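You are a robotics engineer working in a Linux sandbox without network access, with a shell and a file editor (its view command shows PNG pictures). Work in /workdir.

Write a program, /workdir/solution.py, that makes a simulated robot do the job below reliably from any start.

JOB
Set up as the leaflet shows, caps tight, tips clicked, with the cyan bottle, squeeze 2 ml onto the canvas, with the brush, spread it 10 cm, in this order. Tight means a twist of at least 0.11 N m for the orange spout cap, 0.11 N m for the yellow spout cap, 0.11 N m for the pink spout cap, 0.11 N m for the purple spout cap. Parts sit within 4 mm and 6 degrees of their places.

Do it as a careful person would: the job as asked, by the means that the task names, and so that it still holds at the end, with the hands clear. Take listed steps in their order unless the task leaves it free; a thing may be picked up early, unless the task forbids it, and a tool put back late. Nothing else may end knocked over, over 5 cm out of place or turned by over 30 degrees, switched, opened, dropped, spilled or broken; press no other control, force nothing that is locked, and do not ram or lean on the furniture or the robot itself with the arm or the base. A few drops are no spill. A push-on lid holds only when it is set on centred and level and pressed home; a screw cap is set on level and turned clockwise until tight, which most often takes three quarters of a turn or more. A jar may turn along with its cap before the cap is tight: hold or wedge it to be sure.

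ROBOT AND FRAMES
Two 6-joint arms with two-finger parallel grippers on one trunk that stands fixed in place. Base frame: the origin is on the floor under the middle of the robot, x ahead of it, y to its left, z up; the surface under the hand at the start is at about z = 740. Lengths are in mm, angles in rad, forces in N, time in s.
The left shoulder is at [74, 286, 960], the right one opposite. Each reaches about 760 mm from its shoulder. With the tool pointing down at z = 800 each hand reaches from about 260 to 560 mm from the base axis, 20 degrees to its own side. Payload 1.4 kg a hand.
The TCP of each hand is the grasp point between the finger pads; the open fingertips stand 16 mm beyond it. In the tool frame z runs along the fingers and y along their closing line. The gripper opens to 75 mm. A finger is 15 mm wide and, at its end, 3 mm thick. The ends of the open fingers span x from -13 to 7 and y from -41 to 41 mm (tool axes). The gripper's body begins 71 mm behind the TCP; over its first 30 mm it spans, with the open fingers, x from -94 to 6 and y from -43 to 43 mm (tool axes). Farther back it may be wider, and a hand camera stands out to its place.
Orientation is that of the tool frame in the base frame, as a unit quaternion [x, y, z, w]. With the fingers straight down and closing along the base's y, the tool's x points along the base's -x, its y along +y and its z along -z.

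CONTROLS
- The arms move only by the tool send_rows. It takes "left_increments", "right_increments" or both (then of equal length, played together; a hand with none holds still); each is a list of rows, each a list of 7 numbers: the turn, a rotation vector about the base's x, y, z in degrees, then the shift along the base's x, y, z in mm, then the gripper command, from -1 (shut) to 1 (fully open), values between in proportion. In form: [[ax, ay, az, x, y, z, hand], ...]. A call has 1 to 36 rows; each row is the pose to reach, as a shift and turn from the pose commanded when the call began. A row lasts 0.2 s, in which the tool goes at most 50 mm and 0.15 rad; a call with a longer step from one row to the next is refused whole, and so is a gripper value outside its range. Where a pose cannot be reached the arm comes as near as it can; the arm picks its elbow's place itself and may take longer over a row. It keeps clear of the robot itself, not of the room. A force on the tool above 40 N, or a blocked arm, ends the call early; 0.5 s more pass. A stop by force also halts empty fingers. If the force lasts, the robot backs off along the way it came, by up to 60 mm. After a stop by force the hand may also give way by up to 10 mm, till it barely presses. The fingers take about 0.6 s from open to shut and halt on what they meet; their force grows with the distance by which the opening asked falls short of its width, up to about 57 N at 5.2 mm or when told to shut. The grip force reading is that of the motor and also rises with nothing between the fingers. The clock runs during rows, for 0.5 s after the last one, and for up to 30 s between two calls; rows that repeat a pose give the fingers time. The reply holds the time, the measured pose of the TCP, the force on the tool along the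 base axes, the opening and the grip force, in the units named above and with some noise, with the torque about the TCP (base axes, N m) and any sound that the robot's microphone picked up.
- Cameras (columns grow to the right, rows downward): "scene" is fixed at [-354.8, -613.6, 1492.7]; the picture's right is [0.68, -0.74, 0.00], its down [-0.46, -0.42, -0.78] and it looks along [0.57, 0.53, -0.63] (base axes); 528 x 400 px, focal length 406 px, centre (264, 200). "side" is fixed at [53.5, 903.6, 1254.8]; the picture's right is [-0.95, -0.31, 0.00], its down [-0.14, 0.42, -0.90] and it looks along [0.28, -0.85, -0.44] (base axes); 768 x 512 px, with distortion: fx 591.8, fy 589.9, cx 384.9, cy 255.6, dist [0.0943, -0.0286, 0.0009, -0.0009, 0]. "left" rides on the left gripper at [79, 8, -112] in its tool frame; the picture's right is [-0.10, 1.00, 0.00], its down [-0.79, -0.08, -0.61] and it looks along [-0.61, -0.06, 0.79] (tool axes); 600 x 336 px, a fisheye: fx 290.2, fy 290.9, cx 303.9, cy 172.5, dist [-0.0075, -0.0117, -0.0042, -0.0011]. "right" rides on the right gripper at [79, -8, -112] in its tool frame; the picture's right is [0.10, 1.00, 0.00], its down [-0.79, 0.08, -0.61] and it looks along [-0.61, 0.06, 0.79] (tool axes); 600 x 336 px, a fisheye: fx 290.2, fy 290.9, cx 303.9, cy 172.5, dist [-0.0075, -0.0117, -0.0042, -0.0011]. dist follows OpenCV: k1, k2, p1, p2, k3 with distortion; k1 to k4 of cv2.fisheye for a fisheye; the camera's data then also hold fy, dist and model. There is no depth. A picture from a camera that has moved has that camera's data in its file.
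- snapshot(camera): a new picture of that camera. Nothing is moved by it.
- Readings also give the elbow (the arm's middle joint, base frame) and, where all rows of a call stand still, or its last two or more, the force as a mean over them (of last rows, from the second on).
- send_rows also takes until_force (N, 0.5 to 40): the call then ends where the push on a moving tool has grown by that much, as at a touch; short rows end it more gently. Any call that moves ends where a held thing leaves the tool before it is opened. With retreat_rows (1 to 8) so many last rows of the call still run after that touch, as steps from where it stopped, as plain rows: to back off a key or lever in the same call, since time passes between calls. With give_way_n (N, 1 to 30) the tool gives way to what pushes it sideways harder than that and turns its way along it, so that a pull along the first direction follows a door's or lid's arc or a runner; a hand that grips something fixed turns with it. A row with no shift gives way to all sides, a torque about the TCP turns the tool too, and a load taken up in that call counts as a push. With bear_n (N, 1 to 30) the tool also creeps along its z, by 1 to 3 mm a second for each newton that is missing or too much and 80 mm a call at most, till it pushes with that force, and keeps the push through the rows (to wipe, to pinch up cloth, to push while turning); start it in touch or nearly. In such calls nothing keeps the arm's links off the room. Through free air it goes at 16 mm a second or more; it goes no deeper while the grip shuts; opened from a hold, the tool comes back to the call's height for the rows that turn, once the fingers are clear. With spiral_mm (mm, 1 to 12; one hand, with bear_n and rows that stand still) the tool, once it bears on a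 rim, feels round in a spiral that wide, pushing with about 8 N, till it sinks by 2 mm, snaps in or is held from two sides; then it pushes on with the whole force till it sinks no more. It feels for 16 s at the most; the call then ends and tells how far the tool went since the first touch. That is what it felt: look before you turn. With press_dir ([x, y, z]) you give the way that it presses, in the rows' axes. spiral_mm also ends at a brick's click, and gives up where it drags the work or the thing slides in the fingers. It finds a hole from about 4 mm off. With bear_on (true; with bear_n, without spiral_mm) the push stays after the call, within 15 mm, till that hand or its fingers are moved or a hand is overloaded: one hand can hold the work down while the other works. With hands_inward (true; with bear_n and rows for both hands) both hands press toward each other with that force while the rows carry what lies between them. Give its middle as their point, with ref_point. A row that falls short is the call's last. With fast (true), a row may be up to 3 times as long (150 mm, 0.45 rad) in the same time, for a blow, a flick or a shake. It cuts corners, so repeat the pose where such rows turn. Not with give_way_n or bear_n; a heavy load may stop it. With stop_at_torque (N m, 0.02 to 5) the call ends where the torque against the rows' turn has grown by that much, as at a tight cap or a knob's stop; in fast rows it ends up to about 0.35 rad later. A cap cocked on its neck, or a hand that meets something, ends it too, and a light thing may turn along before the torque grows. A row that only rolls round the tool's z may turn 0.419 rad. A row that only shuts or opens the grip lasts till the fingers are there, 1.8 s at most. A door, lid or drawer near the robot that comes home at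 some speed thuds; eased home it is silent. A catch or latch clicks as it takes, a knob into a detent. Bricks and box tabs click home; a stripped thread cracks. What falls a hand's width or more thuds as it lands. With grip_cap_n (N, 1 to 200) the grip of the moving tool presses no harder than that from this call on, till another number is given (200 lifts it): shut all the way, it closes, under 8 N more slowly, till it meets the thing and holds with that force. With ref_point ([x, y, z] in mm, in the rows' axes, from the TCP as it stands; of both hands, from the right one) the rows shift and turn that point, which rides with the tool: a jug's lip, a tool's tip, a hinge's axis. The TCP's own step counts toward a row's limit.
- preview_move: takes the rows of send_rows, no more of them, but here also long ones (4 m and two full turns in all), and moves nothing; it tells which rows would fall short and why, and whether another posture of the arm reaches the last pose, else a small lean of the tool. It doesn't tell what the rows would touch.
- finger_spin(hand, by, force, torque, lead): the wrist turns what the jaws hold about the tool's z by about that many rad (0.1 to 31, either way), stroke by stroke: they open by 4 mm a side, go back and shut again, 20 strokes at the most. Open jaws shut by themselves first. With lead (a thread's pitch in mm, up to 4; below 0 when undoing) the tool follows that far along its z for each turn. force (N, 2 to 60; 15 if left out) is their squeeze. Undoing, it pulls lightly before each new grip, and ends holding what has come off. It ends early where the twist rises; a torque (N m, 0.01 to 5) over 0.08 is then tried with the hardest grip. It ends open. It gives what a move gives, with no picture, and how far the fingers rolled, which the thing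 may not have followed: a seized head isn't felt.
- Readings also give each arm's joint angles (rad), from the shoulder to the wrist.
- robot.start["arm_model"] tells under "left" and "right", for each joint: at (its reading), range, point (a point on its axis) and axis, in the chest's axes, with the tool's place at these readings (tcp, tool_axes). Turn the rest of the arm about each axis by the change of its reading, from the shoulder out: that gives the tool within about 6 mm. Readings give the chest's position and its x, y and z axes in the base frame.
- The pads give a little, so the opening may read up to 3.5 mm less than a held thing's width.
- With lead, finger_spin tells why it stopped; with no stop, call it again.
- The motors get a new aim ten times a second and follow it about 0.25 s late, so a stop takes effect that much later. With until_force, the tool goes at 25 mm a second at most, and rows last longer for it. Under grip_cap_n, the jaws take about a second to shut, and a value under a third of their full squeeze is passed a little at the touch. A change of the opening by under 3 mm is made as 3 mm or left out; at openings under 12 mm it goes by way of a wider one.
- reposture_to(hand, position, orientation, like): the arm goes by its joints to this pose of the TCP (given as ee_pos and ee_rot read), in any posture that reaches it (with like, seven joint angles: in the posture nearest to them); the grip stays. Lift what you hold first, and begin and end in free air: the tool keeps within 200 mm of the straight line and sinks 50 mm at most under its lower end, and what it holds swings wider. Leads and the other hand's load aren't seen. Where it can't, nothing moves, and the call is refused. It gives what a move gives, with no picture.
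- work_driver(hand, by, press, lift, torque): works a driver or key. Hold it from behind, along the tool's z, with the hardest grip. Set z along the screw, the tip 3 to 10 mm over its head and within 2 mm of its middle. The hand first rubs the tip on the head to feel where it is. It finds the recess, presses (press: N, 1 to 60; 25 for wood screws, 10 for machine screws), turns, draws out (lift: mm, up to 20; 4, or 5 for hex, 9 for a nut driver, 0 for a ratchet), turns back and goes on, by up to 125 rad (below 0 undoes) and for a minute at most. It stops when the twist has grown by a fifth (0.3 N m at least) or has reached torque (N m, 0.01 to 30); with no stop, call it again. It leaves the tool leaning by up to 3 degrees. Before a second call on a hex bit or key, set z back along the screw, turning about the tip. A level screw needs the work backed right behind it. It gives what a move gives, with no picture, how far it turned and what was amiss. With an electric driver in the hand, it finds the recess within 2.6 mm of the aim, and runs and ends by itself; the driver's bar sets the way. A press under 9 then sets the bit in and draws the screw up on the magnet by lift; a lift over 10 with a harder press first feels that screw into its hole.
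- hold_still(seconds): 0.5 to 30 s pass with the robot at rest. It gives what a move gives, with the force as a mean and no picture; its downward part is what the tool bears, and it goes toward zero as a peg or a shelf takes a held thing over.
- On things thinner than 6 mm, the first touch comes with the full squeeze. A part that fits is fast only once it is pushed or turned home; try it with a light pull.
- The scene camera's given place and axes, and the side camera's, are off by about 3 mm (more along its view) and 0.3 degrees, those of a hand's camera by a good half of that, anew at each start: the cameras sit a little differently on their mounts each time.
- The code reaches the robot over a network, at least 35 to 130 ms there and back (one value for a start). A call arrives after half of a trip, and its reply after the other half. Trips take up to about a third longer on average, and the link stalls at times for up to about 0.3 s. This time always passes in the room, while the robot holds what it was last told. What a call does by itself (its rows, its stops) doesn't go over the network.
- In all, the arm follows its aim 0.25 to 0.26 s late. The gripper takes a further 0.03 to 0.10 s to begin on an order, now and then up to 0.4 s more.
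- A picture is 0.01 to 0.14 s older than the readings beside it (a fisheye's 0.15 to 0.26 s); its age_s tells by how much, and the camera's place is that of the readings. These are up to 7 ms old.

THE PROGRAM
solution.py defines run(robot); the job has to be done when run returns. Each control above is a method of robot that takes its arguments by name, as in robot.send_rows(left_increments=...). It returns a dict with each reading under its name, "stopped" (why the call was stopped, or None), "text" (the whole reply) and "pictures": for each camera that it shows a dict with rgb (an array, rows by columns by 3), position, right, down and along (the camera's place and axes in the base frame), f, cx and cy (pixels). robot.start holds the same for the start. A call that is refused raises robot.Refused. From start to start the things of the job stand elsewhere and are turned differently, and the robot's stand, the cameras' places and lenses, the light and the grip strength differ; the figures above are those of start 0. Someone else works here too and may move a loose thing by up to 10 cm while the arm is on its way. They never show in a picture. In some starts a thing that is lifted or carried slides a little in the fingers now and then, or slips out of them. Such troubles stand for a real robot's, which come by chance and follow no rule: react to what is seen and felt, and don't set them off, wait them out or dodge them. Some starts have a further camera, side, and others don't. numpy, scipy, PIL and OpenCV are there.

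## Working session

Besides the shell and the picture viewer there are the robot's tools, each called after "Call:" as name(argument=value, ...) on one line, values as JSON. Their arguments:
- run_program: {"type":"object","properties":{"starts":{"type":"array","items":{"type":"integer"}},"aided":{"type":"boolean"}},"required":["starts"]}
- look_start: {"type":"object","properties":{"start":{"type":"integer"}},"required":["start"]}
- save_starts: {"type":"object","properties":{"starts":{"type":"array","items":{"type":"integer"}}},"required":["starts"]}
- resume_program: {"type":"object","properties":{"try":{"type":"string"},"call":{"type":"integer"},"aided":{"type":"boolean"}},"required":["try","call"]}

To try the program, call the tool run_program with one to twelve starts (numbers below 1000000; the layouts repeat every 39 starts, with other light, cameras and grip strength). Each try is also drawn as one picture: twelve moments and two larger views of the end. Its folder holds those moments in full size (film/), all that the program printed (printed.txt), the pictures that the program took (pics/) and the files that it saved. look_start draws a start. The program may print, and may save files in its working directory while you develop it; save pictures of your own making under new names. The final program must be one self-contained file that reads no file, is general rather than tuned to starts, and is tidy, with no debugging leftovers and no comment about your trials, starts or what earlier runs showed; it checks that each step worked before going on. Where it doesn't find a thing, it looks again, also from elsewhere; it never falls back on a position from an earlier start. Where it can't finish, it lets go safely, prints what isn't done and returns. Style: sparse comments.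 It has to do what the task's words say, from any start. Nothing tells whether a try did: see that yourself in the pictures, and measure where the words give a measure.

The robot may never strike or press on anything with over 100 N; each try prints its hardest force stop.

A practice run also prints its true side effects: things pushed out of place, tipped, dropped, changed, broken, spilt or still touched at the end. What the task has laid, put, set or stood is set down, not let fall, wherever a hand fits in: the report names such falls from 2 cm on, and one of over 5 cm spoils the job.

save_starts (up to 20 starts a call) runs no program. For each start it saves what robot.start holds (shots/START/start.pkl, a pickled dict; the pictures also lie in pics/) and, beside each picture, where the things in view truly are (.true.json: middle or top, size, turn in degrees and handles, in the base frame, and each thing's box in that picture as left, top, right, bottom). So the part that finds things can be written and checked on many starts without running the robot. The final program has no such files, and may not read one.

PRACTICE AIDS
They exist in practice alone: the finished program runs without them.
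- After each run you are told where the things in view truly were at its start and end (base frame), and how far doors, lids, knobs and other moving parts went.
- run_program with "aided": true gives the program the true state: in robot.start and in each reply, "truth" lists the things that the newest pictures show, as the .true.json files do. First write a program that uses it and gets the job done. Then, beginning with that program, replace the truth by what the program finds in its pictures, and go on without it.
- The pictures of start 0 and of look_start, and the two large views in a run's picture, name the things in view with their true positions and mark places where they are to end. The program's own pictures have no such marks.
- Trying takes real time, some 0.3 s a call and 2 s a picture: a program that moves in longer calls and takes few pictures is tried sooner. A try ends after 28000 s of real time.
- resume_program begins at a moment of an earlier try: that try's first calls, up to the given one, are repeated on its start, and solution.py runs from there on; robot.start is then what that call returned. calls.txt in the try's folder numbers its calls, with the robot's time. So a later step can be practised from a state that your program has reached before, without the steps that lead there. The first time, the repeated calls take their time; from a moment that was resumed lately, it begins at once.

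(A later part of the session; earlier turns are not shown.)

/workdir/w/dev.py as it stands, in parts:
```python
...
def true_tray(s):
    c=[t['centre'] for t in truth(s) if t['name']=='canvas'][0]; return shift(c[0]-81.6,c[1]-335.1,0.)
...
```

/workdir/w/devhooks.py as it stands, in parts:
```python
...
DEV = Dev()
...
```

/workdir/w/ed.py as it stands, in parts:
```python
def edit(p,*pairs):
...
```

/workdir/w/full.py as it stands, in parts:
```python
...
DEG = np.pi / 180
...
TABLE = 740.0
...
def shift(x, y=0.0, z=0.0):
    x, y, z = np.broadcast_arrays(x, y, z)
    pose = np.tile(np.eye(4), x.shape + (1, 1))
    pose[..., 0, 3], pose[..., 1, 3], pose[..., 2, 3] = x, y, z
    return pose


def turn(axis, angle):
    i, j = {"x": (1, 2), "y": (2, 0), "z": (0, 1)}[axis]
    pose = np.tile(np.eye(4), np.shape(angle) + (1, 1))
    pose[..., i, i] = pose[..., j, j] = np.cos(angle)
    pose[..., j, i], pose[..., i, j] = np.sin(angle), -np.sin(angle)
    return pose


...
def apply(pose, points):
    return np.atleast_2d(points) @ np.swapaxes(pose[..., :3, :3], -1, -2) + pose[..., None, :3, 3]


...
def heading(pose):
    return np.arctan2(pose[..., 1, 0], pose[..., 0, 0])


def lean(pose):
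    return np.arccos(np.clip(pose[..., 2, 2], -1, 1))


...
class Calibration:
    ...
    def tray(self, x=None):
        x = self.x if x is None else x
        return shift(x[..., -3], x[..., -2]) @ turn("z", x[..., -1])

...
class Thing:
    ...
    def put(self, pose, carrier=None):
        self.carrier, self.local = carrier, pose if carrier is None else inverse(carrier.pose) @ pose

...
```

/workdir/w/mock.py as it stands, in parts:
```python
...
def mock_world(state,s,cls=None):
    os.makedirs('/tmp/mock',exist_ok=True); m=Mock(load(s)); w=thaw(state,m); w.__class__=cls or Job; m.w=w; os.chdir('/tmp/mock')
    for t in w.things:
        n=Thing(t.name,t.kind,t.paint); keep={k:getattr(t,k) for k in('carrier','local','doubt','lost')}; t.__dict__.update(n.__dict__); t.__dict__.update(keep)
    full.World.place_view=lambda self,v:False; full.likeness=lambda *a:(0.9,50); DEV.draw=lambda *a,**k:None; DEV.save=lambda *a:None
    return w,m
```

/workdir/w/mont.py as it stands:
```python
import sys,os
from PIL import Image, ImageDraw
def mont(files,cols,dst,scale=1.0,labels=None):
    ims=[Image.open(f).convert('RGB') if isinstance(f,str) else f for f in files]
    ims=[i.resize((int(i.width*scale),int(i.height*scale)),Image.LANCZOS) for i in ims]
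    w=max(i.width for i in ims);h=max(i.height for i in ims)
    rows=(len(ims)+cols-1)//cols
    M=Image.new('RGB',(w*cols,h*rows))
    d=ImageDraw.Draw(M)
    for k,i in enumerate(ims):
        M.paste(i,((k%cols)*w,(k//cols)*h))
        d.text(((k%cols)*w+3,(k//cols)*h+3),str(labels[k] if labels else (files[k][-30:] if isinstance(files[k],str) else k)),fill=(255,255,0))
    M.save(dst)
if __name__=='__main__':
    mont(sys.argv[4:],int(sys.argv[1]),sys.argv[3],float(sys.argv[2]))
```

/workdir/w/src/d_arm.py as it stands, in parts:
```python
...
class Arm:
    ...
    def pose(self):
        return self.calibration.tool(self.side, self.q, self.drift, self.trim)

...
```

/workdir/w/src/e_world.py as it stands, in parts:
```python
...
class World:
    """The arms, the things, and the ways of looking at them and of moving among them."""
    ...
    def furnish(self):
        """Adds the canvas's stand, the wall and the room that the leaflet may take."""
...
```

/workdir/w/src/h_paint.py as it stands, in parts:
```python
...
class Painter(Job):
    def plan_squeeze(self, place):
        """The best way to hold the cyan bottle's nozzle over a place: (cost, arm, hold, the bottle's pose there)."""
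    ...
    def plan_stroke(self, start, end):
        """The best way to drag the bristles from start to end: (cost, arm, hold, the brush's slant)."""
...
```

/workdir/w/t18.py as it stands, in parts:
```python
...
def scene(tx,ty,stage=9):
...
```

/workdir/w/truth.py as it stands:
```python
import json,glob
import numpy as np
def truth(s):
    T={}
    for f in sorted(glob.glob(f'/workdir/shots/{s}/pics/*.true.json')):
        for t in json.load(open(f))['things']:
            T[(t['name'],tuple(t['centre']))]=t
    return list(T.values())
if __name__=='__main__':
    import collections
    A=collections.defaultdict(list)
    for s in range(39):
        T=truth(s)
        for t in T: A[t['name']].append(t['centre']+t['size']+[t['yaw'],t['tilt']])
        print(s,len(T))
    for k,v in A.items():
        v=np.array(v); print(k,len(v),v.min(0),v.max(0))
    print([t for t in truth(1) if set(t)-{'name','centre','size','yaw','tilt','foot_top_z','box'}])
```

```bash
cd /workdir/w; cat devhooks.py build.py ed.py mock.py t20.py t18.py y2.py dev.py
```

```text
import pickle, time, os
from PIL import Image, ImageDraw
np.set_printoptions(precision=2, suppress=True, linewidth=200)


class Dev:
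    def __init__(self):
        self.log, self.n, self.calls, self.t, self.sends = None, 0, 0, 0, []
        self.quiet = False
    def note(self, *a):
        if self.log is None:
            self.log = open("log.txt", "w")
        print(f"[{self.calls} t{self.t:.0f} c{time.process_time():.0f}]", *[f"{x:.2f}" if isinstance(x, (float, np.floating)) else x for x in a], file=self.log, flush=True)
    def sent(self, arm, reply, options):
        self.t = reply["t"]
        s = arm.side
        self.note("  sent", s[0], "lag", ((arm.aim - arm.q) * 1000).round(), "miss", difference(arm.target, arm.pose)[:3].round(1), "gap", arm.gap, "gf", reply[s + "_grip_force"],
                  "F", reply.get(s + "_mean force", reply[s + "_ft_force"]), "T", reply[s + "_wrist_torque"], options or "", reply["stopped"] or "")
        extra = [l for l in reply["text"].split("\n") if not l.startswith(("t:", "left_", "right_", "chest ", "left joints", "right joints")) and l.strip()]
        if extra and extra != [reply["stopped"]]:
            self.note("  TEXT", extra)
    def viewed(self, world, view):
        self.n += 1
        view.n, self.world = self.n, world
        self.note("view", self.n, view.arm.side, "placed" if view.placed else "-", "tray", world.calibration.x[-3:] * (1, 1, 57.3))
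    def draw(self, world, view, tag="", things=None, scale=1.5):
        im = Image.fromarray(view.rgb).resize((int(view.rgb.shape[1] * scale), int(view.rgb.shape[0] * scale)), Image.BICUBIC)
        d = ImageDraw.Draw(im)
        for t in things or world.things:
            if t.local is None or norm(t.pose[:3, 3] - view.eye) > 700: continue
            for paint, pts, n, dep in outline(view, t, t.pose, world.standing() if things else ()):
                for x, y in (view.project(apply(t.pose, pts)) + 0.5) * scale - 0.5: d.point((x, y), fill=(255, 0, 0) if t.lost else (0, 255, 0))
        P = apply(world.tray.pose, TRAY_POINTS)
        for x, y in (view.project(P)[view.sees(P)] + 0.5) * scale - 0.5: d.point((x, y), fill=(255, 255, 0))
        im = im.rotate(180) if view.fisheye else im
        ImageDraw.Draw(im).text((5, 20), f"{view.n} {tag}", fill=(255, 255, 0))
        os.makedirs("v", exist_ok=True); im.save(f"v/{view.n:03d}.jpg", quality=88)
    def surveyed(self, world, views):
        for v in views: self.draw(world, v, "survey")
        for t in world.things: self.note(t.name, None if t.lost else (t.pose[:3, 3], heading(t.pose) / DEG))
        for side in FEET: self.note(side, world.calibration.part(side)[:18] / DEG, world.calibration.part(side)[18:24], world.calibration.part(side)[24:] / DEG)
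    def save(self, world, name):
        pickle.dump(dict(state=freeze(world), calls=self.calls, n=self.n), open(f"state_{name}.pkl", "wb"))
        self.note("SAVED", name, "call", self.calls)


def freeze(obj):
    import io
    class P(pickle.Pickler):
        def persistent_id(self, o):
            if isinstance(o, Counting): return "robot"
            if isinstance(o, type) and globals().get(o.__name__) is o and o.__module__ == __name__: return "class " + o.__name__
    b = io.BytesIO(); P(b).dump(obj); return b.getvalue()


def thaw(path, robot=None):
    import io
    D = pickle.load(open(path, "rb"))
    class U(pickle.Unpickler):
        def persistent_load(self, pid): return robot if pid == "robot" else globals()[pid[6:]]
    DEV.calls, DEV.n = D["calls"], D["n"]
    return U(io.BytesIO(D["state"])).load()


class Counting:
    """Counts the calls and keeps the replies for a replay."""
    def __init__(self, robot):
        self.robot, self.start, self.Refused = robot, robot.start, robot.Refused
        self.file = open("replies.pkl", "wb")
        self.keep(robot.start, "start", {})
    def keep(self, reply, name, kw):
        slim = dict(reply)
        if name != "start":
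            slim["pictures"] = {c: dict(p, rgb=cv2.imencode(".png", p["rgb"])[1]) for c, p in (reply.get("pictures") or {}).items()}
        pickle.dump((name, kw, slim), self.file); self.file.flush()
    def __getattr__(self, name):
        if name.startswith("__"): raise AttributeError(name)
        def call(**kw):
            reply = getattr(self.robot, name)(**kw)
            DEV.calls += 1
            self.keep(reply, name, kw)
            return reply
        return call


DEV = Dev()
D6 = (1, 1, 1, 57.3, 57.3, 57.3)


def dev_truth(world, *things, camera=None):
    if "truth" not in world.robot.start: return
    T = world.robot.snapshot(camera=camera or "scene").get("truth") or []
    if isinstance(T, dict): T = T.get("things", T)
    for t in T:
        if any(x.name.split()[0] in t["name"] for x in things):
            DEV.note("   TRUTH", t["name"], t["centre"], t.get("yaw"), t.get("tilt"))
DEV.truth = dev_truth
def start_number():
    return int(os.getcwd().rsplit("start", 1)[1].split("_")[0])


def dev_both(world, arm, tag, things=None):
    things = things or [arm.held]
    for a in (world.other(arm), arm):
        p = world.robot.snapshot(camera=a.side)["pictures"][a.side]
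        DEV.n += 1
        im = Image.fromarray(np.asarray(p["rgb"])[..., :3]).resize((900, 504), Image.BICUBIC).rotate(180)
        ImageDraw.Draw(im).text((5, 20), f"{DEV.n} {tag}", fill=(255, 255, 0)); os.makedirs("v", exist_ok=True); im.save(f"v/{DEV.n:03d}.jpg", quality=90)
DEV.both = dev_both
def dev_patch(view, pixels, patch):
    im = view.sample(np.ascontiguousarray(view.rgb), pixels).copy()
    marked = im.copy(); marked[patch & ~ndimage.binary_erosion(patch)] = (255, 255, 0)
    os.makedirs("v", exist_ok=True)
    Image.fromarray(np.vstack([marked[::-1, ::-1]])).save(f"v/p{view.n:03d}.png"); DEV.draw(DEV.world, view, "paint", [DEV.world.cyan])
DEV.patch = dev_patch
def dev_torque(world, arm, tool, start, end):
    if np.pi - lean(tool(start)) > 0.3: return
    for press in (0, 8, 16, 24):
        arm.grip(0, 200)
        angles, loads = np.r_[start, start, start, np.linspace(start, end, 9)], press * np.r_[0.3, 0.7, np.ones(10)]
        arm.play(arm.motors(tool(angles, -loads / 6)), 0, np.outer(loads, (0, 0, -1)))
        DEV.note("TORQUE", press, (arm.aim - arm.q - arm.bias - arm.windup(arm.goal, arm.force)) * STIFFNESS)
        DEV.truth(world, world.caps[0])
        arm.play(arm.motors(tool(np.full(4, end))), 0, np.zeros(3))
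        arm.play(arm.motors(tool(np.r_[end, np.linspace(end, start, 8)])), 45)
DEV.torque = dev_torque
import sys,glob,re
src=''.join(open(f).read() for f in sorted(glob.glob('/workdir/w/src/*.py')))
if len(sys.argv)>1 and sys.argv[1]=='final':
    src=''.join(l for l in src.splitlines(True) if not l.rstrip().endswith('# dev'))
else:
    src+=open('/workdir/w/devhooks.py').read()+''.join('\n\n'+open(f).read() for f in sys.argv[1:])
compile(src,'solution.py','exec')
open('/workdir/solution.py','w').write(src); print(len(src.splitlines()),'lines')
def edit(p,*pairs):
    p='/workdir/w/src/'+p if '/' not in p else p
    s=open(p).read()
    for pair in pairs:
        if len(pair)==2:
            a,b=pair; assert a in s,(p,a); s=s.replace(a,b)
        else:
            a,e,b=pair; i=s.index(a); j=s.index(e,i) if e else len(s); s=s[:i]+b+s[j:]
    open(p,'w').write(s)
import sys
extra=sys.argv[1:]
from dev import *
import full
class Mock:
    class Refused(Exception): pass
    def __init__(self,start):
        self.start=start; self.t=0; self.w=None; self.n=0
        self.pose={s:rigid(start[s+'_ee_pos'],Rotation.from_quat(start[s+'_ee_rot']).as_matrix()) for s in FEET}; self.gap={s:75. for s in FEET}
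    def reply(self):
        r=dict(t=self.t,stopped=None,text='click',pictures={})
        for a in self.w.arms:
            s=a.side; P=FEET[s]@links(a.goal)[-1]
            r.update({s+'_ee_pos':P[:3,3],s+'_ee_rot':Rotation.from_matrix(P[:3,:3]).as_quat(),s+'_finger_gap':self.gap[s],s+'_grip_force':0,s+'_ft_force':[0,0,0],s+'_wrist_torque':[0,0,0]})
        return r
    def send_rows(self,**kw):
        for a in self.w.arms:
            rows=kw.get(a.side+'_increments')
            if rows:
                R=np.array(rows); assert len(R)<=36 and np.abs(R[:,6]).max()<=1 and np.isfinite(R).all()
                P=nudged(np.eye(4),np.vstack([np.zeros(6),np.c_[R[:,3:6],R[:,:3]*DEG]])); d=difference(P[1:],P[:-1])
                assert norm(d[:,:3]).max()<=50 and norm(d[:,3:]).max()<=0.15,(norm(d[:,:3]).max(),norm(d[:,3:]).max())
                self.t+=0.2*len(R)+0.65; g=(R[-1,6]+1)*37.5
                near=[t for t in self.w.things if t.local is not None and t.distance(a.pose[None,:3,3]+8*a.pose[:3,2])[0]<4]
                if near: g=max(g,GRIPS[min(near,key=lambda t:t.distance(a.pose[None,:3,3]+8*a.pose[:3,2])[0]).kind][0]-1)
                self.gap[a.side]=g
        return self.reply()
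    def hold_still(self,seconds): self.t+=seconds; return self.reply()
    def snapshot(self,camera):
        r=self.reply(); p=dict(self.start['pictures'][camera]); self.n+=1
        if camera in FEET:
            a=self.w.arms[camera=='right']; C=FEET[camera]@links(a.q)[-1]@MOUNTS[camera]
            p.update(position=C[:3,3],right=C[:3,0],down=C[:3,1],along=C[:3,2])
        p['rgb']=np.full_like(p['rgb'],128); r['pictures']={camera:p}; return r
def mock_world(state,s,cls=None):
    os.makedirs('/tmp/mock',exist_ok=True); m=Mock(load(s)); w=thaw(state,m); w.__class__=cls or Job; m.w=w; os.chdir('/tmp/mock')
    for t in w.things:
        n=Thing(t.name,t.kind,t.paint); keep={k:getattr(t,k) for k in('carrier','local','doubt','lost')}; t.__dict__.update(n.__dict__); t.__dict__.update(keep)
    full.World.place_view=lambda self,v:False; full.likeness=lambda *a:(0.9,50); DEV.draw=lambda *a,**k:None; DEV.save=lambda *a:None
    return w,m
from mock import *
s=int(sys.argv[1])
w,m=mock_world(f'/workdir/runs/008_start{s}/state_survey.pkl',s)
def ch(arm,cap): return cap.local[2,3]
w.cap_height=ch
def timed(f,*a):
    t,c,n=m.t,time.process_time(),m.n; f(*a); print(f.__name__,a,'sim %.0f cpu %.1f pics %d'%(m.t-t,time.process_time()-c,m.n-n))
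timed(w.place_risers); timed(w.place_canvas)
for f in (w.place_bottle,w.fit_cap,w.fit_tip):
    for k in range(4): timed(f,k)
timed(w.place_cup); print(m.t,m.n,time.process_time())
from dev import *
DEV.note=lambda *a:None
def scene(tx,ty,stage=9):
    w=thaw('/workdir/runs/008_start1/state_survey.pkl'); w.__class__=Hands
    w.calibration=cal=Calibration(); cal.x[-3:]=tx,ty,0
    for arm in w.arms: arm.calibration=cal; arm.trim=np.zeros(6); arm.drift=np.zeros(6)
    w.tray.put(cal.tray())
    for t in w.things: t.local=None; t.lost=True
    w.canvas.put(shift(tx+81.6,ty+335.1,790)); w.canvas.lost=False
    w.furnish()
    for t,(fx,fy) in zip(w.risers,FRAMES): t.put(w.tray.pose@shift(fx,fy,MAT),w.tray); t.lost=False
    w.canvas.put(w.tray.pose@shift(0,0,MAT+60),w.tray)
    for b,c,t,(x,y) in zip(w.bottles,w.caps,w.tips,HOLES):
        b.put(w.tray.pose@shift(x,y,MAT),w.tray); c.put(b.pose@shift(0,0,97.3),b); b.lost=c.lost=False
    return w
if __name__=='__main__':
  for tx,ty in ((378,0),(378,100),(428,-50),(428,150),(478,50),(528,-50),(528,0),(528,50),(528,100)):
    w=scene(tx,ty); out=[]
    for k in range(4):
        s=''
        for arm in w.arms:
            c=w.rate(arm,w.caps[k],Site(w.bottles[k],shift(0,0,97.3),-RISE+5),holds_of(w.caps[k]))
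            n=np.isfinite(c).sum(1); i=n.argmax(); lo=np.flatnonzero(n)
            s+=f' {arm.side[0]}:{TILTS[i]/DEG:.0f}°x{n[i]*10}({TILTS[lo[0]]/DEG:.0f})' if n.any() else ''
        t=min((w.rate(a,w.tips[k],Site(w.caps[k],shift(0,0,27),13),holds_of(w.tips[k])).min(),a.side[0]) for a in w.arms)
        out.append(s+f' tip {t[0]:.1f}{t[1]}')
    c=[(w.rate(a,w.cup,Site(w.tray,shift(*HOLES[4],MAT),23.6),holds_of(w.cup)).min(1)) for a in w.arms]
    print(tx,ty,'|'.join(out),'cup',[(round(x.min(),1),round(TILTS[x.argmin()]/DEG)) for x in c])
def nozzle_poses(place):
    azimuth, dip, spin = grid(np.arange(0, 360, 15), (30, 40, 50, 60, 70), np.arange(0, 360, 15)).T * DEG
    return shift(*place) @ turn("z", azimuth) @ turn("y", np.pi / 2 + dip) @ turn("z", spin) @ shift(0, 0, -158), dip


def flow_test(w, variant):
    cyan, arm = w.cyan, w.arms[1]
    w.locate(cyan, 2.0)
    place = apply(w.tray.pose, (-20, -60, 860))[0] if variant == 3 else None
    if place is None:
        places = apply(w.tray.pose, grid(np.arange(-170, 130, 20), np.arange(-390, -60, 20), [TABLE]))
        free = np.min([o.distance(places + (0, 0, h)) for o in w.solids() + w.room for h in (8, 50)], 0)
        place = places[(free - 0.08 * norm(places[:, :2] - (400, -100))).argmax()] + (0, 0, 130)
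    poses, dips = nozzle_poses(place)
    holds = holds_of(cyan, np.array([50, 55, 60, 66, 72]) * DEG)
    home = Site(None, cyan.pose)
    start = w.rate(arm, cyan, home, holds)
    best = (np.inf,)
    for hold, row in zip(holds, start):
        cost = w.rate_way(arm, (poses @ hold)[None], 42, (cyan,)) + 12 * (np.pi / 2 - dips) ** 2
        if cost.min() + row.min() < best[0]:
            best = cost.min() + row.min(), spins_of(cyan)[row.argmin()], hold, poses[cost.argmin()], dips[cost.argmin()]
    _, spin, hold, pose, dip = best
    DEV.note("cyan", best[0], 180 - lean(hold) / DEG, dip / DEG, place)
    w.pick(arm, cyan, spin @ hold)
    back = arm.target
    w.travel(arm, arm.motors(pose @ hold), upright=False)
    w.watch(arm, place - (0, 0, 110), (), True)
    def see(tag):
        v = w.look(w.other(arm)); DEV.draw(w, v, tag, [cyan]); DEV.note(tag, "gap", arm.gap)
    see("inverted"); DEV.draw(w, w.look(arm), "own", [cyan])
    def squeeze(force, seconds, relax):
        arm.send(np.tile(np.r_[arm.aim, 0], (int(seconds * 5), 1)), grip_cap_n=force)
        if relax:
            arm.grip(0, 5)
        see(f"F{force} T{seconds}")
    if variant == 0:
        for force in (8, 12, 16, 22, 30):
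            squeeze(force, 1, False)
    if variant == 1:
        for force, seconds in ((18, 1), (18, 1), (18, 3)):
            squeeze(force, seconds, False)
    if variant in (2, 3):
        for force in (14, 14, 25, 25):
            squeeze(force, 1, True)
    arm.grip(0, 5); see("relaxed"); DEV.draw(w, w.look(arm), "own", [cyan])
    w.travel(arm, arm.motors(back), upright=False)
    arm.settle(shift(0, 0, 8 - RISE) @ back)
    arm.glide(shift(0, 0, -3 - RISE) @ back, 5.0, force=(0, 0, -1), rest=1)
    w.release(arm, home.pose, None)
    w.travel(arm, PARKED["right"])
    blob = Thing("blob", "tip", "teal"); blob.put(shift(place[0], place[1], TABLE))
    DEV.draw(w, w.look_at(arm, blob, TABLE + 130), "blob", [blob]); DEV.save(w, "end")


def tip_test(w, variant):
    def stack(thing):
        return {thing: spread((1.5, 1.5, 0.5), (0.1, 0.1, 0.01))}
    w.stack = stack
    sites = [Site(cap, shift(0, 0, 29.5), 10.5, 3) for cap in w.caps]
    costs = [w.leg(tip, Site(None, tip.pose), site) for tip, site in zip(w.tips, sites)]
    k = int(np.argmin([c[0] for c in costs])); tip, cap, site = w.tips[k], w.caps[k], sites[k]
    w.locate(tip, 1.0); w.locate(cap, 1.0)
    _, arm, hold = w.leg(tip, Site(None, tip.pose), site)
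    DEV.note("TIP", tip.name, arm.side, 180 - lean(hold) / DEG)
    w.pick(arm, tip, hold)
    tool = w.bring(arm, site)
    watched = w.watch(arm, site.pose[:3, 3] + (0, 0, 12), (cap,))
    w.measure(arm, site, watched, 2.0)
    for radius in (0, 1.2, 2.0):
        w.line_up(arm, site, tool, watched)
        if w.enter(arm, site, tool, radius):
            break
        arm.glide(tool(site.depth + 8))
    def see(tag):
        DEV.note(tag, difference(arm.pose, tool(0)) * D6, "gap", arm.gap)
        DEV.draw(w, w.look(arm), tag, [tip, cap])
        T = w.robot.snapshot(camera=w.other(arm).side).get("truth") or []
        for t in (T.get("things", T) if isinstance(T, dict) else T):
            if t["name"].startswith(tip.paint + " spout"):
                DEV.note("   TRUTH", t["name"], t["centre"], t["foot_top_z"], t.get("tilt"))
    see("entered")
    def raw(**kw):
        reply = w.robot.send_rows(**{arm.side + "_increments": [[0, 0, 0, 0, 0, 0, -1]] * 3}, **kw)
        arm.read(reply); DEV.sent(arm, reply, kw)
    if variant == 2:
        for kw in (dict(bear_n=12), dict(bear_n=20, spiral_mm=2), dict(bear_n=30, spiral_mm=3)):
            raw(press_dir=[0, 0, -1], **kw); see(str(kw))
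        w.robot.send_rows(**{arm.side + "_increments": [[0, 0, 0, 0, 0, z, -1] for z in (15, 30, 45, 60)]})
        see("lifted")
        return
    for press in ((6, 10, 14, 18, 22, 26, 30, 36) if variant == 0 else (12, 20, 28, 36)):
        share = np.r_[np.linspace(0, 1, 5)[1:], 1, 1, 1]
        through = arm.play(arm.motors(tool(-share * press / 8)), force=np.outer(share, (0, 0, -press)))
        see(f"pressing {press}")
        if not through:
            break
        if variant == 1:
            arm.play(arm.motors(tool(np.zeros(4))), force=np.zeros(3))
            arm.glide(tool(7), rest=1); see("tug"); arm.glide(tool(0))
    arm.play(arm.motors(tool(np.zeros(4))), force=np.zeros(3))
    arm.glide(tool(25), rest=1); see("lifted")


def run(robot):
    w = Job(Counting(robot)); w.survey(); DEV.save(w, "survey")
    n = start_number()
    if n in (0, 1, 6):
        tip_test(w, {0: 0, 1: 1, 6: 2}[n])
    else:
        flow_test(w, {27: 0, 15: 1, 35: 2}[n])
import sys,glob,pickle,json
sys.path.insert(0,'/workdir/w')
src=''.join(open(f).read() for f in sorted(glob.glob('/workdir/w/src/*.py')))+open('/workdir/w/devhooks.py').read()
open('/workdir/w/full.py','w').write(src)
from full import *
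from truth import truth
from mont import mont
from PIL import Image, ImageDraw
np.set_printoptions(precision=2,suppress=True,linewidth=170)
def load(s): return pickle.load(open(f'/workdir/shots/{s}/start.pkl','rb'))
def true_tray(s):
    c=[t['centre'] for t in truth(s) if t['name']=='canvas'][0]; return shift(c[0]-81.6,c[1]-335.1,0.)
FOOT=FEET
def lock(cal,h,q,drift,p,gap,white,wide):
    pose,doubt=cal.expect(h,q,drift); v=View(p,pose,doubt); v.hand=h; v.gap=gap; tray=cal.tray()
    v.clear&=1-v.silhouette(finger_hulls(gap),4,MOUNTS[h])
    if h in white: v.white=white[h]
    st=None; big=np.sqrt(doubt.diagonal()[:3].max())>3 or np.sqrt(doubt.diagonal()[3:].max())>0.7*DEG
    if big: st=nudged(pose,search(lambda x:tray_match(v,tray,nudged(pose,x),v.clear*0),doubt,count=1200 if wide else 300))
    f=fit_camera(v,tray,st,reaches=(8,5,3,2) if big else (5,3,2)); v.share=0 if f is None else f[3]; v.step=np.zeros(6)
    if v.share>0.5:
        v.step=difference(f[0],pose)*[1,1,1,57.3,57.3,57.3]
        v.pose=cal.learn(h,q,drift,*f[:3]); v.doubt=np.linalg.inv(np.linalg.inv(doubt)+f[1])
        if h not in white and v.balance(apply(cal.tray(),BARE_TABLE)): white[h]=v.white
    v.q=q; v.drift=drift
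    return v
def old_views(run,s,verbose=False):
    D=pickle.load(open(f'/workdir/runs/{run}/data.pkl','rb'))
    cal=Calibration(); white={}
    for rnd in range(2):
        out=[]; prev={}; cal.covariance=np.diag(cal.SCALE**2) if rnd==0 else cal.covariance
        for i,p in enumerate(D['pics']):
            h=p['cam']
            if h not in FEET: continue
            L=D['log'][p['log']]; q=solve_joints(inverse(FEET[h])@View.stated_pose(p)@inverse(MOUNTS[h]))
            drift=np.clip((q-prev.get(h,q))/0.01,-1,1); prev[h]=q
            v=lock(cal,h,q,drift,p,L[h+'_finger_gap'],white,i==0); v.i=i; out.append(v)
            if verbose and rnd==0: print(i,h,'share %.2f'%v.share,v.step,cal.x[-3:]*[1,1,57.3])
    return out,cal
def true_things(s,T=None):
    out=[]
    for t in T or truth(s):
        n=t['name']; w=n.split()
        kind,paint={'stool':('riser','sky'),'canvas':('canvas','marble'),'small':('cup','hollow')}.get(w[0]) or (('bottle',w[1]) if w[0]=='short' else (w[2],w[0]))
        th=Thing(n,kind,paint); c=t['centre']
        th.put(shift(c[0],c[1],t['foot_top_z'][0])@turn('z',(t['yaw']+(90 if kind=='canvas' else 0))*DEG)); out.append(th)
    return out
def kit():
    L=[Thing('canvas','canvas','marble'),Thing('brush','brush','orange')]+[Thing(f'riser {i}','riser','sky') for i in range(4)]
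    L+=[Thing('cyan bottle','squeeze bottle','teal')]+[Thing(c+' bottle','bottle',c) for c in COLOURS]+[Thing('cup','cup','hollow')]
    return L+[Thing(c+' '+k,k,c) for k in('cap','tip') for c in COLOURS]
def draw(v,things,scale=1.5,others=None):
    im=Image.fromarray(v.rgb).resize((int(v.rgb.shape[1]*scale),int(v.rgb.shape[0]*scale)),Image.BICUBIC); d=ImageDraw.Draw(im)
    for t in things:
        if t.pose is None: continue
        for paint,pts,n,dep in outline(v,t,t.pose,[o for o in (others or things) if o.pose is not None]):
            for x,y in (v.project(apply(t.pose,pts))+0.5)*scale-0.5: d.point((x,y),fill=(0,255,0))
    return im.rotate(180) if v.fisheye else im
def survey_offline(V,T,verbose=True,s=None):
    tray=Thing('tray','tray'); tray.put(T); known=[tray]; K=kit(); TT=true_things(s) if s is not None else []
    def allowed(p):
        x,y,_=apply(inverse(T),p)[0]; return -200<x<330 and -680<y<600 and not(-87<x and abs(y)<175)
    res=[]
    for t in K:
        t0=time.time(); r=find(t,V,790. if t.kind=='canvas' else TABLE,known,allowed)
        if r is None: res.append((t.name,0,None,None)); verbose and print(t.name,'NONE'); continue
        if r[0]>0.3: t.put(r[1]); t.doubt=r[2]; known.append(t)
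        c=[u for u in TT if u.kind==t.kind and u.paint==t.paint]; e=None
        if c:
            P=true_tray(s)@inverse(T)@r[1]; u=min(c,key=lambda u:norm(u.pose[:2,3]-P[:2,3])); e=np.r_[P[:3,3]-u.pose[:3,3],wrap(heading(P)-heading(u.pose),np.pi/2)/DEG if t.kind in HEADINGS else 0]
        res.append((t.name,r[0],r[1],e))
        if verbose: print(t.name.ljust(14),'%.2f'%r[0],r[1][:3,3].round(1),'%.0f'%(heading(r[1])/DEG),e,np.sqrt(r[2].diagonal()[:2]),'%.2fs'%(time.time()-t0))
    return known,res
import time

def replies(run):
    out=[]
    with open(f'/workdir/runs/{run}/replies.pkl','rb') as f:
        while True:
            try: out.append(pickle.load(f))
            except EOFError: break
    return out
class Replay:
    class Refused(Exception): pass
    def __init__(self,run,skip=0):
        self.R=replies(run); self.start=self.R[0][2]; self.i=1+skip
    def __getattr__(self,name):
        if name.startswith('__'): raise AttributeError(name)
        def call(**kw):
            n,k,r=self.R[self.i]; self.i+=1; assert n==name,(n,name,self.i)
            r=dict(r); r['pictures']={c:dict(p,rgb=cv2.imdecode(p['rgb'],1)) for c,p in r['pictures'].items()}
            return r
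        return call
import full, os
def replay_survey(run):
    os.makedirs('/tmp/rp',exist_ok=True); os.chdir('/tmp/rp'); keep=[]
    w=World(Replay(run)); DEV.surveyed=lambda w,v: keep.extend(v); w.survey(); os.chdir('/workdir/w'); return w,keep
def views_of(run,state,skip=lambda i:False):
    """all hand views of a run, placed with the calibration of a saved state"""
    w=thaw(f'/workdir/runs/{state}'); out=[]; gap={}
    for t in w.things: t.local=None
    for i,(n,k,r) in enumerate(replies(run)):
        for s in FEET: gap[s]=r.get(s+'_finger_gap',gap.get(s))
        if n=='snapshot' and k['camera'] in FEET and not skip(i):
            s=k['camera']; p=r['pictures'][s]; p=dict(p,rgb=cv2.imdecode(p['rgb'],1))
            q=solve_joints(inverse(FEET[s])@View.stated_pose(p)@inverse(MOUNTS[s])); pose,doubt=w.calibration.expect(s,q,0*q)
            v=View(p,pose,doubt+spread(.7,.1)); v.clear&=1-v.silhouette(finger_hulls(gap[s]),3,w.calibration.mount(s)); v.white=w.white[s]; v.side=s; v.call=i; v.gap=gap[s]; v.q=q
            f=fit_camera(v,w.tray.pose); v.share=0 if f is None else f[3]
            if v.share>0.5: v.pose=f[0]
            v.cache={}; out.append(v)
    return w,out
```

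```bash
cd /workdir/w; ls ../runs/022_start0 ../runs/021_start5; ls ../runs | tr '\n' ' '
sed -i "s/text='click'/text='heard: snap'/; s/cls or Job/cls or Painter/" mock.py
python - <<'E'
from ed import edit
edit('/workdir/w/mock.py',("    full.World.place_view=","    for a in w.arms: a.held_gap=0; a.squeeze=0\n    DEV.both=DEV.torque=DEV.patch=lambda *a:None\n    full.World.place_view="))
E
cat > t26.py <<'E'
from t18 import *
import itertools
for tx,ty in ((378,0),(378,100),(428,-50),(428,150),(478,50),(528,-50),(528,0),(528,100)):
    w=scene(tx,ty); w.__class__=Painter
    for t,c in zip(w.tips,w.caps): t.put(c.pose@shift(0,0,29.5),c); t.lost=False
    for (bx,by),(cx,cy) in (((-124,-100),(243,-300)),((-185,89),(-125,-495)),((-150,0),(50,-232))):
        w.brush.put(w.tray.pose@shift(bx,by,TABLE)@turn('z',90*DEG)); w.cyan.put(w.tray.pose@shift(cx,cy,TABLE)); w.brush.lost=w.cyan.lost=False
        w.furnish(); w.fixtures=w.fixtures[:1]
        out=[]
        t0=time.time()
        for side in 1,-1:
            ends = np.array([(-15, side * 65, 17.6), (-15, side * (65 - STROKE), 17.6)])
            start, end = apply(w.canvas.pose, ends)
            a, b = w.plan_squeeze(start), w.plan_stroke(start, end)
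            out.append(f'sq {a[0]:.1f} {a[-1]:.0f} br {b[0]:.1f} '+(f'{b[1].side[0]} t{180 - lean(b[2]) / DEG:.0f} h{heading(b[3]) / DEG:.0f} p{lean(b[3]) / DEG:.0f}' if len(b)>1 else ''))
        print(tx,ty,bx,by,cx,cy,' | '.join(out),'%.1fs'%(time.time()-t0),flush=True)
E
python t26.py
```

```text
../runs/021_start5:
calls.txt
film
film.png
log.txt
pics
printed.txt
replies.pkl
solution.py
state_bottle.pkl
state_cap.pkl
state_cap_on3.pkl
state_survey.pkl
v

../runs/022_start0:
calls.txt
film
film.png
log.txt
pics
printed.txt
replies.pkl
solution.py
state_survey.pkl
v
003_start0 004_start0 004_start1 004_start2 005_start0 006_start0 007_start0 008_start1 008_start10 008_start11 008_start12 008_start2 008_start3 008_start4 008_start5 008_start6 008_start7 008_start8 008_start9 009_start1 010_start1 011_start1 012_start0 012_start1 012_start2 013_start0 013_start1 013_start2 014_start1 015_start1 016_start1 017_start1 018_start1 019_start1 020_start1 021_start0 021_start1 021_start2 021_start27 021_start5 021_start6 022_start0 022_start1 022_start15 022_start27 022_start35 022_start6 378 0 -124 -100 243 -300 sq 6.7 50 br 1.3 r t24 h60 p22 | sq 6.4 50 br 2.4 r t8 h-48 p30 1.1s
378 0 -185 89 -125 -495 sq 7.6 50 br inf  | sq 7.3 50 br inf  0.2s
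378 0 -150 0 50 -232 sq 7.0 50 br 1.7 r t37 h60 p30 | sq 6.8 50 br 2.9 l t16 h-108 p22 1.2s
378 100 -124 -100 243 -300 sq 7.3 50 br 1.2 l t0 h120 p30 | sq 6.5 50 br 1.6 l t16 h-132 p30 1.0s
378 100 -185 89 -125 -495 sq 10.9 40 br inf  | sq 9.9 40 br inf  0.2s
378 100 -150 0 50 -232 sq 7.5 50 br 1.7 l t8 h120 p40 | sq 6.8 50 br 2.1 l t16 h-132 p30 0.9s
428 -50 -124 -100 243 -300 sq 6.7 50 br 1.4 r t24 h60 p22 | sq 6.5 50 br 2.1 r t8 h-60 p30 1.0s
428 -50 -185 89 -125 -495 sq 7.1 50 br 1.1 r t37 h60 p30 | sq 6.9 50 br 2.0 r t8 h-60 p30 1.0s
428 -50 -150 0 50 -232 sq 6.9 50 br 1.2 r t24 h60 p22 | sq 6.6 50 br 1.9 r t8 h-60 p30 1.0s
428 150 -124 -100 243 -300 sq 9.9 50 br 1.2 l t8 h120 p40 | sq 6.9 50 br 1.5 l t8 h-120 p30 0.8s
428 150 -185 89 -125 -495 sq 12.2 40 br 1.3 l t8 h120 p40 | sq 7.9 50 br 1.4 l t16 h-120 p30 0.5s
428 150 -150 0 50 -232 sq 10.1 50 br 1.2 l t8 h120 p40 | sq 6.9 50 br 1.4 l t16 h-120 p30 0.6s
478 50 -124 -100 243 -300 sq 9.2 40 br 1.9 l t16 h120 p40 | sq 7.0 50 br 3.5 l t16 h-156 p40 0.5s
478 50 -185 89 -125 -495 sq 9.7 40 br 1.7 r t42 h60 p22 | sq 7.6 50 br 3.5 l t16 h-156 p40 0.5s
478 50 -150 0 50 -232 sq 9.2 40 br 1.7 r t42 h60 p22 | sq 7.0 50 br 3.5 l t16 h-156 p40 0.5s
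528 -50 -124 -100 243 -300 sq 7.7 50 br 2.2 r t37 h48 p22 | sq 7.8 50 br 5.1 r t46 h-12 p22 0.3s
528 -50 -185 89 -125 -495 sq 7.2 50 br 1.8 r t37 h48 p22 | sq 7.3 50 br 4.6 r t46 h-12 p22 0.4s
528 -50 -150 0 50 -232 sq 7.1 50 br 1.9 r t37 h48 p22 | sq 7.2 50 br 4.8 r t46 h-12 p22 0.4s
528 0 -124 -100 243 -300 sq 8.0 50 br 2.3 r t42 h48 p22 | sq 7.5 50 br 5.3 l t37 h-156 p40 0.4s
528 0 -185 89 -125 -495 sq 7.7 50 br 1.9 r t42 h48 p22 | sq 7.2 50 br 5.2 l t37 h-156 p40 0.4s
528 0 -150 0 50 -232 sq 7.5 50 br 2.0 r t42 h48 p22 | sq 6.9 50 br 5.1 l t37 h-156 p40 0.4s
528 100 -124 -100 243 -300 sq 12.3 40 br 2.2 l t16 h120 p40 | sq 8.2 50 br 3.6 l t16 h-156 p40 0.4s
528 100 -185 89 -125 -495 sq 12.4 40 br 2.2 l t16 h120 p40 | sq 7.7 50 br 3.6 l t16 h-156 p40 0.4s
528 100 -150 0 50 -232 sq 11.9 40 br 2.1 l t16 h120 p40 | sq 7.3 50 br 3.5 l t16 h-156 p40 0.4s
```

```bash
cd /workdir/w; grep -h "\] brush (" ../runs/02[12]_*/log.txt ../runs/008*/log.txt | cut -c1-120; grep -H "\] cyan bottle (" ../runs/02[12]_*/log.txt | cut -c1-140; ls ../shots | wc -l; cat t25.py | head -40
python - <<'E'
import sys; sys.path.insert(0,'/workdir/w')
from dev import *
print([(s,*true_tray(s)[:2,3].round().astype(int).tolist()) for s in range(39)])
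E
```

```text
[26 t49 c44] brush (array([237.48,  87.4 , 740.32]), np.float64(85.33112004474566))
[26 t50 c34] brush (array([326.  ,  34.05, 740.35]), np.float64(86.59924826735845))
[26 t48 c35] brush (array([393.75,  66.92, 740.22]), np.float64(89.0428886617234))
[26 t48 c48] brush (array([230.54,  30.1 , 740.28]), np.float64(93.96163219486748))
[26 t49 c43] brush (array([365.1 ,  14.36, 740.31]), np.float64(86.01928375770397))
[26 t47 c46] brush (array([260.65, -45.02, 740.38]), np.float64(89.42798469051381))
[26 t49 c44] brush (array([237.45,  87.57, 740.36]), np.float64(85.44080467761601))
[26 t50 c39] brush (array([325.5 ,  33.53, 740.35]), np.float64(86.56604776912489))
[26 t49 c41] brush (array([239.59,  38.58, 740.29]), np.float64(87.12847176153664))
[26 t48 c49] brush (array([230.36,  30.37, 740.28]), np.float64(94.0552343656349))
[26 t49 c36] brush (array([ 294.3 , -148.5 ,  740.35]), np.float64(88.4103055943972))
[26 t47 c51] brush (array([261.44, -45.43, 740.38]), np.float64(89.50320343447635))
[26 t50 c23] brush (array([326.26,  34.35, 740.09]), np.float64(86.60688138354152))
[26 t50 c18] brush (array([374.86,  70.81, 740.07]), np.float64(79.7271599828404))
[26 t51 c23] brush (array([311.23,  -6.02, 740.08]), np.float64(89.58380351568555))
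[26 t50 c22] brush (array([290.99,  49.94, 740.2 ]), np.float64(75.66827914959966))
[26 t48 c20] brush (array([393.71,  66.84, 740.06]), np.float64(89.03165980688549))
[26 t49 c25] brush (array([326.33, -11.47, 740.17]), np.float64(88.12393837228163))
[26 t50 c21] brush (array([354.44,  -3.97, 740.12]), np.float64(87.3324622154251))
[26 t50 c24] brush (array([366.87,  14.73, 740.11]), np.float64(86.09061332735781))
[26 t48 c24] brush (array([261.19, -45.09, 740.11]), np.float64(89.31646526005038))
[26 t50 c23] brush (array([312.47,  15.39, 740.17]), np.float64(91.36982926456861))
[26 t50 c24] brush (array([381.23,  75.36, 740.01]), np.float64(89.62734114849658))
[26 t50 c21] brush (array([341.03, -30.  , 740.19]), np.float64(97.93741119937341))
../runs/021_start0/log.txt:[26 t49 c44] cyan bottle (array([ 331.81, -287.98,  740.24]), np.float64(-4.555002371607961e-05))
../runs/021_start1/log.txt:[26 t50 c34] cyan bottle (array([ 515.9 , -320.43,  740.14]), np.float64(-2.2787201117864835e-05))
../runs/021_start2/log.txt:[26 t48 c35] cyan bottle (array([ 533.91, -137.  ,  740.22]), np.float64(7.65765791313178e-07))
../runs/021_start27/log.txt:[26 t48 c48] cyan bottle (array([ 419.95, -222.6 ,  740.25]), np.float64(-6.121355067207516e-06))
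../runs/021_start5/log.txt:[26 t49 c43] cyan bottle (array([ 550.7 , -359.24,  740.17]), np.float64(-1.384135655622205e-05))
../runs/021_start6/log.txt:[26 t47 c46] cyan bottle (array([ 302.77, -308.6 ,  740.19]), np.float64(1.4165135662678803e-05))
../runs/022_start0/log.txt:[26 t49 c44] cyan bottle (array([ 332.46, -287.49,  740.24]), np.float64(-4.05750957723057e-05))
../runs/022_start1/log.txt:[26 t50 c39] cyan bottle (array([ 515.38, -320.67,  740.16]), np.float64(-2.94785352519374e-05))
../runs/022_start15/log.txt:[26 t49 c41] cyan bottle (array([ 321.36, -445.43,  740.08]), np.float64(1.2944568657451412e-06))
../runs/022_start27/log.txt:[26 t48 c49] cyan bottle (array([ 420.27, -221.96,  740.27]), np.float64(-8.254573506823997e-06))
../runs/022_start35/log.txt:[26 t49 c36] cyan bottle (array([ 540.73, -370.7 ,  740.02]), np.float64(5.22429533225879e-06))
../runs/022_start6/log.txt:[26 t47 c51] cyan bottle (array([ 303.96, -308.98,  740.19]), np.float64(9.708309239089154e-06))
39
from dev import *
import glob
for run in ['021_start1','021_start5','021_start27','022_start0','022_start1']:
    R=replies(run); cmd={s:rigid(R[0][2][s+'_ee_pos'],Rotation.from_quat(R[0][2][s+'_ee_rot']).as_matrix()) for s in FEET}; meas=dict(cmd)
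    for i,(n,k,r) in enumerate(R):
        if n!='send_rows': continue
        for s in FEET:
            rows=k.get(s+'_increments')
            if not rows: continue
            rows=np.array(rows); P=nudged(cmd[s],np.c_[rows[:,3:6],rows[:,:3]*DEG]); new=rigid(r[s+'_ee_pos'],Rotation.from_quat(r[s+'_ee_rot']).as_matrix())
            d=difference(P,meas[s]); q=solve_joints(inverse(FEET[s])@P)-solve_joints(inverse(FEET[s])@meas[s])
            if norm(difference(new,meas[s])[:3])<25 and norm(d[:,:3]).max()>95:
                j=int(r['stopped'].split()[3])-1 if r['stopped'] else norm(d[:,:3]).argmax()
                print(run,i,len(rows),j,'pos %.0f max %.0f dz %.0f rot %.2f'%(norm(d[j,:3]),norm(d[:,:3]).max(),d[j,2],norm(d[j,3:])),q[j],'STOP' if r['stopped'] else '')
            cmd[s]=new if r['stopped'] else P[-1]; meas[s]=new
[(0, 378, 0), (1, 478, 50), (2, 528, 100), (3, 478, 50), (4, 478, 50), (5, 528, 50), (6, 428, 0), (7, 478, 0), (8, 528, 100), (9, 478, 0), (10, 528, 0), (11, 428, 50), (12, 478, 50), (13, 428, 0), (14, 478, 50), (15, 378, 50), (16, 428, 100), (17, 528, 0), (18, 378, 0), (19, 478, 0), (20, 478, 100), (21, 428, 100), (22, 378, 50), (23, 528, -50), (24, 528, 50), (25, 528, 0), (26, 428, 100), (27, 378, 100), (28, 478, 100), (29, 478, 50), (30, 528, 0), (31, 478, 50), (32, 528, 50), (33, 378, 0), (34, 478, 50), (35, 428, -50), (36, 428, 150), (37, 528, 100), (38, 528, 100)]
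```

```bash
cd /workdir/w; cat > t20.py <<'E'
from mock import *
run=sys.argv[1]; s=int(run.split('start')[1])
w,m=mock_world(f'/workdir/runs/{run}/state_survey.pkl',s%39)
def ch(arm,cap): return cap.local[2,3]
w.cap_height=ch
full.paint_patch=lambda view,surface,halves,place,hiders: np.tile(np.r_[place[:2],1.],(2700,1))
def timed(f,*a):
    t,c,n=m.t,time.process_time(),m.n; f(*a); print(f.__name__,a,'sim %.0f cpu %.1f pics %d'%(m.t-t,time.process_time()-c,m.n-n),flush=True)
timed(w.place_risers); timed(w.place_canvas)
for f in (w.place_bottle,w.fit_cap,w.fit_tip):
    for k in range(4): timed(f,k)
timed(w.place_cup); timed(w.squeeze_paint); timed(w.spread_paint); print(m.t,m.n,time.process_time())
E
python t20.py 021_start0 2>&1 | tail -30 & python t20.py 021_start5 2>&1 | tail -30; wait
```

```text
place_risers () sim 141 cpu 5.5 pics 28
place_canvas () sim 48 cpu 1.9 pics 10
place_bottle (0,) sim 40 cpu 1.2 pics 7
place_bottle (1,) sim 34 cpu 1.1 pics 7
place_bottle (2,) sim 28 cpu 1.2 pics 7
place_bottle (3,) sim 31 cpu 1.0 pics 7
fit_cap (0,) sim 145 cpu 4.1 pics 8
fit_cap (1,) sim 142 cpu 3.4 pics 8
fit_cap (2,) sim 135 cpu 3.0 pics 8
fit_cap (3,) sim 137 cpu 3.2 pics 8
fit_tip (0,) sim 43 cpu 2.6 pics 8
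fit_tip (1,) sim 35 cpu 2.4 pics 8
fit_tip (2,) sim 40 cpu 2.4 pics 8
fit_tip (3,) sim 42 cpu 2.3 pics 8
place_cup () sim 31 cpu 1.8 pics 7
squeeze_paint () sim 65 cpu 2.9 pics 4
spread_paint () sim 74 cpu 2.5 pics 8
1211.5 149 43.469297194
place_risers () sim 130 cpu 5.3 pics 28
place_canvas () sim 44 cpu 2.1 pics 10
place_bottle (0,) sim 74 cpu 4.3 pics 10
place_bottle (1,) sim 72 cpu 4.8 pics 10
place_bottle (2,) sim 37 cpu 1.4 pics 7
place_bottle (3,) sim 44 cpu 2.5 pics 7
fit_cap (0,) sim 142 cpu 2.4 pics 8
fit_cap (1,) sim 141 cpu 2.4 pics 8
fit_cap (2,) sim 198 cpu 7.5 pics 11
fit_cap (3,) sim 148 cpu 2.9 pics 8
fit_tip (0,) sim 78 cpu 6.4 pics 11
fit_tip (1,) sim 74 cpu 5.5 pics 11
fit_tip (2,) sim 38 cpu 2.6 pics 7
fit_tip (3,) sim 43 cpu 2.0 pics 8
place_cup () sim 26 cpu 0.7 pics 7
squeeze_paint () sim 57 cpu 3.0 pics 4
spread_paint () sim 78 cpu 3.0 pics 8
1422.85 163 59.812570811
```

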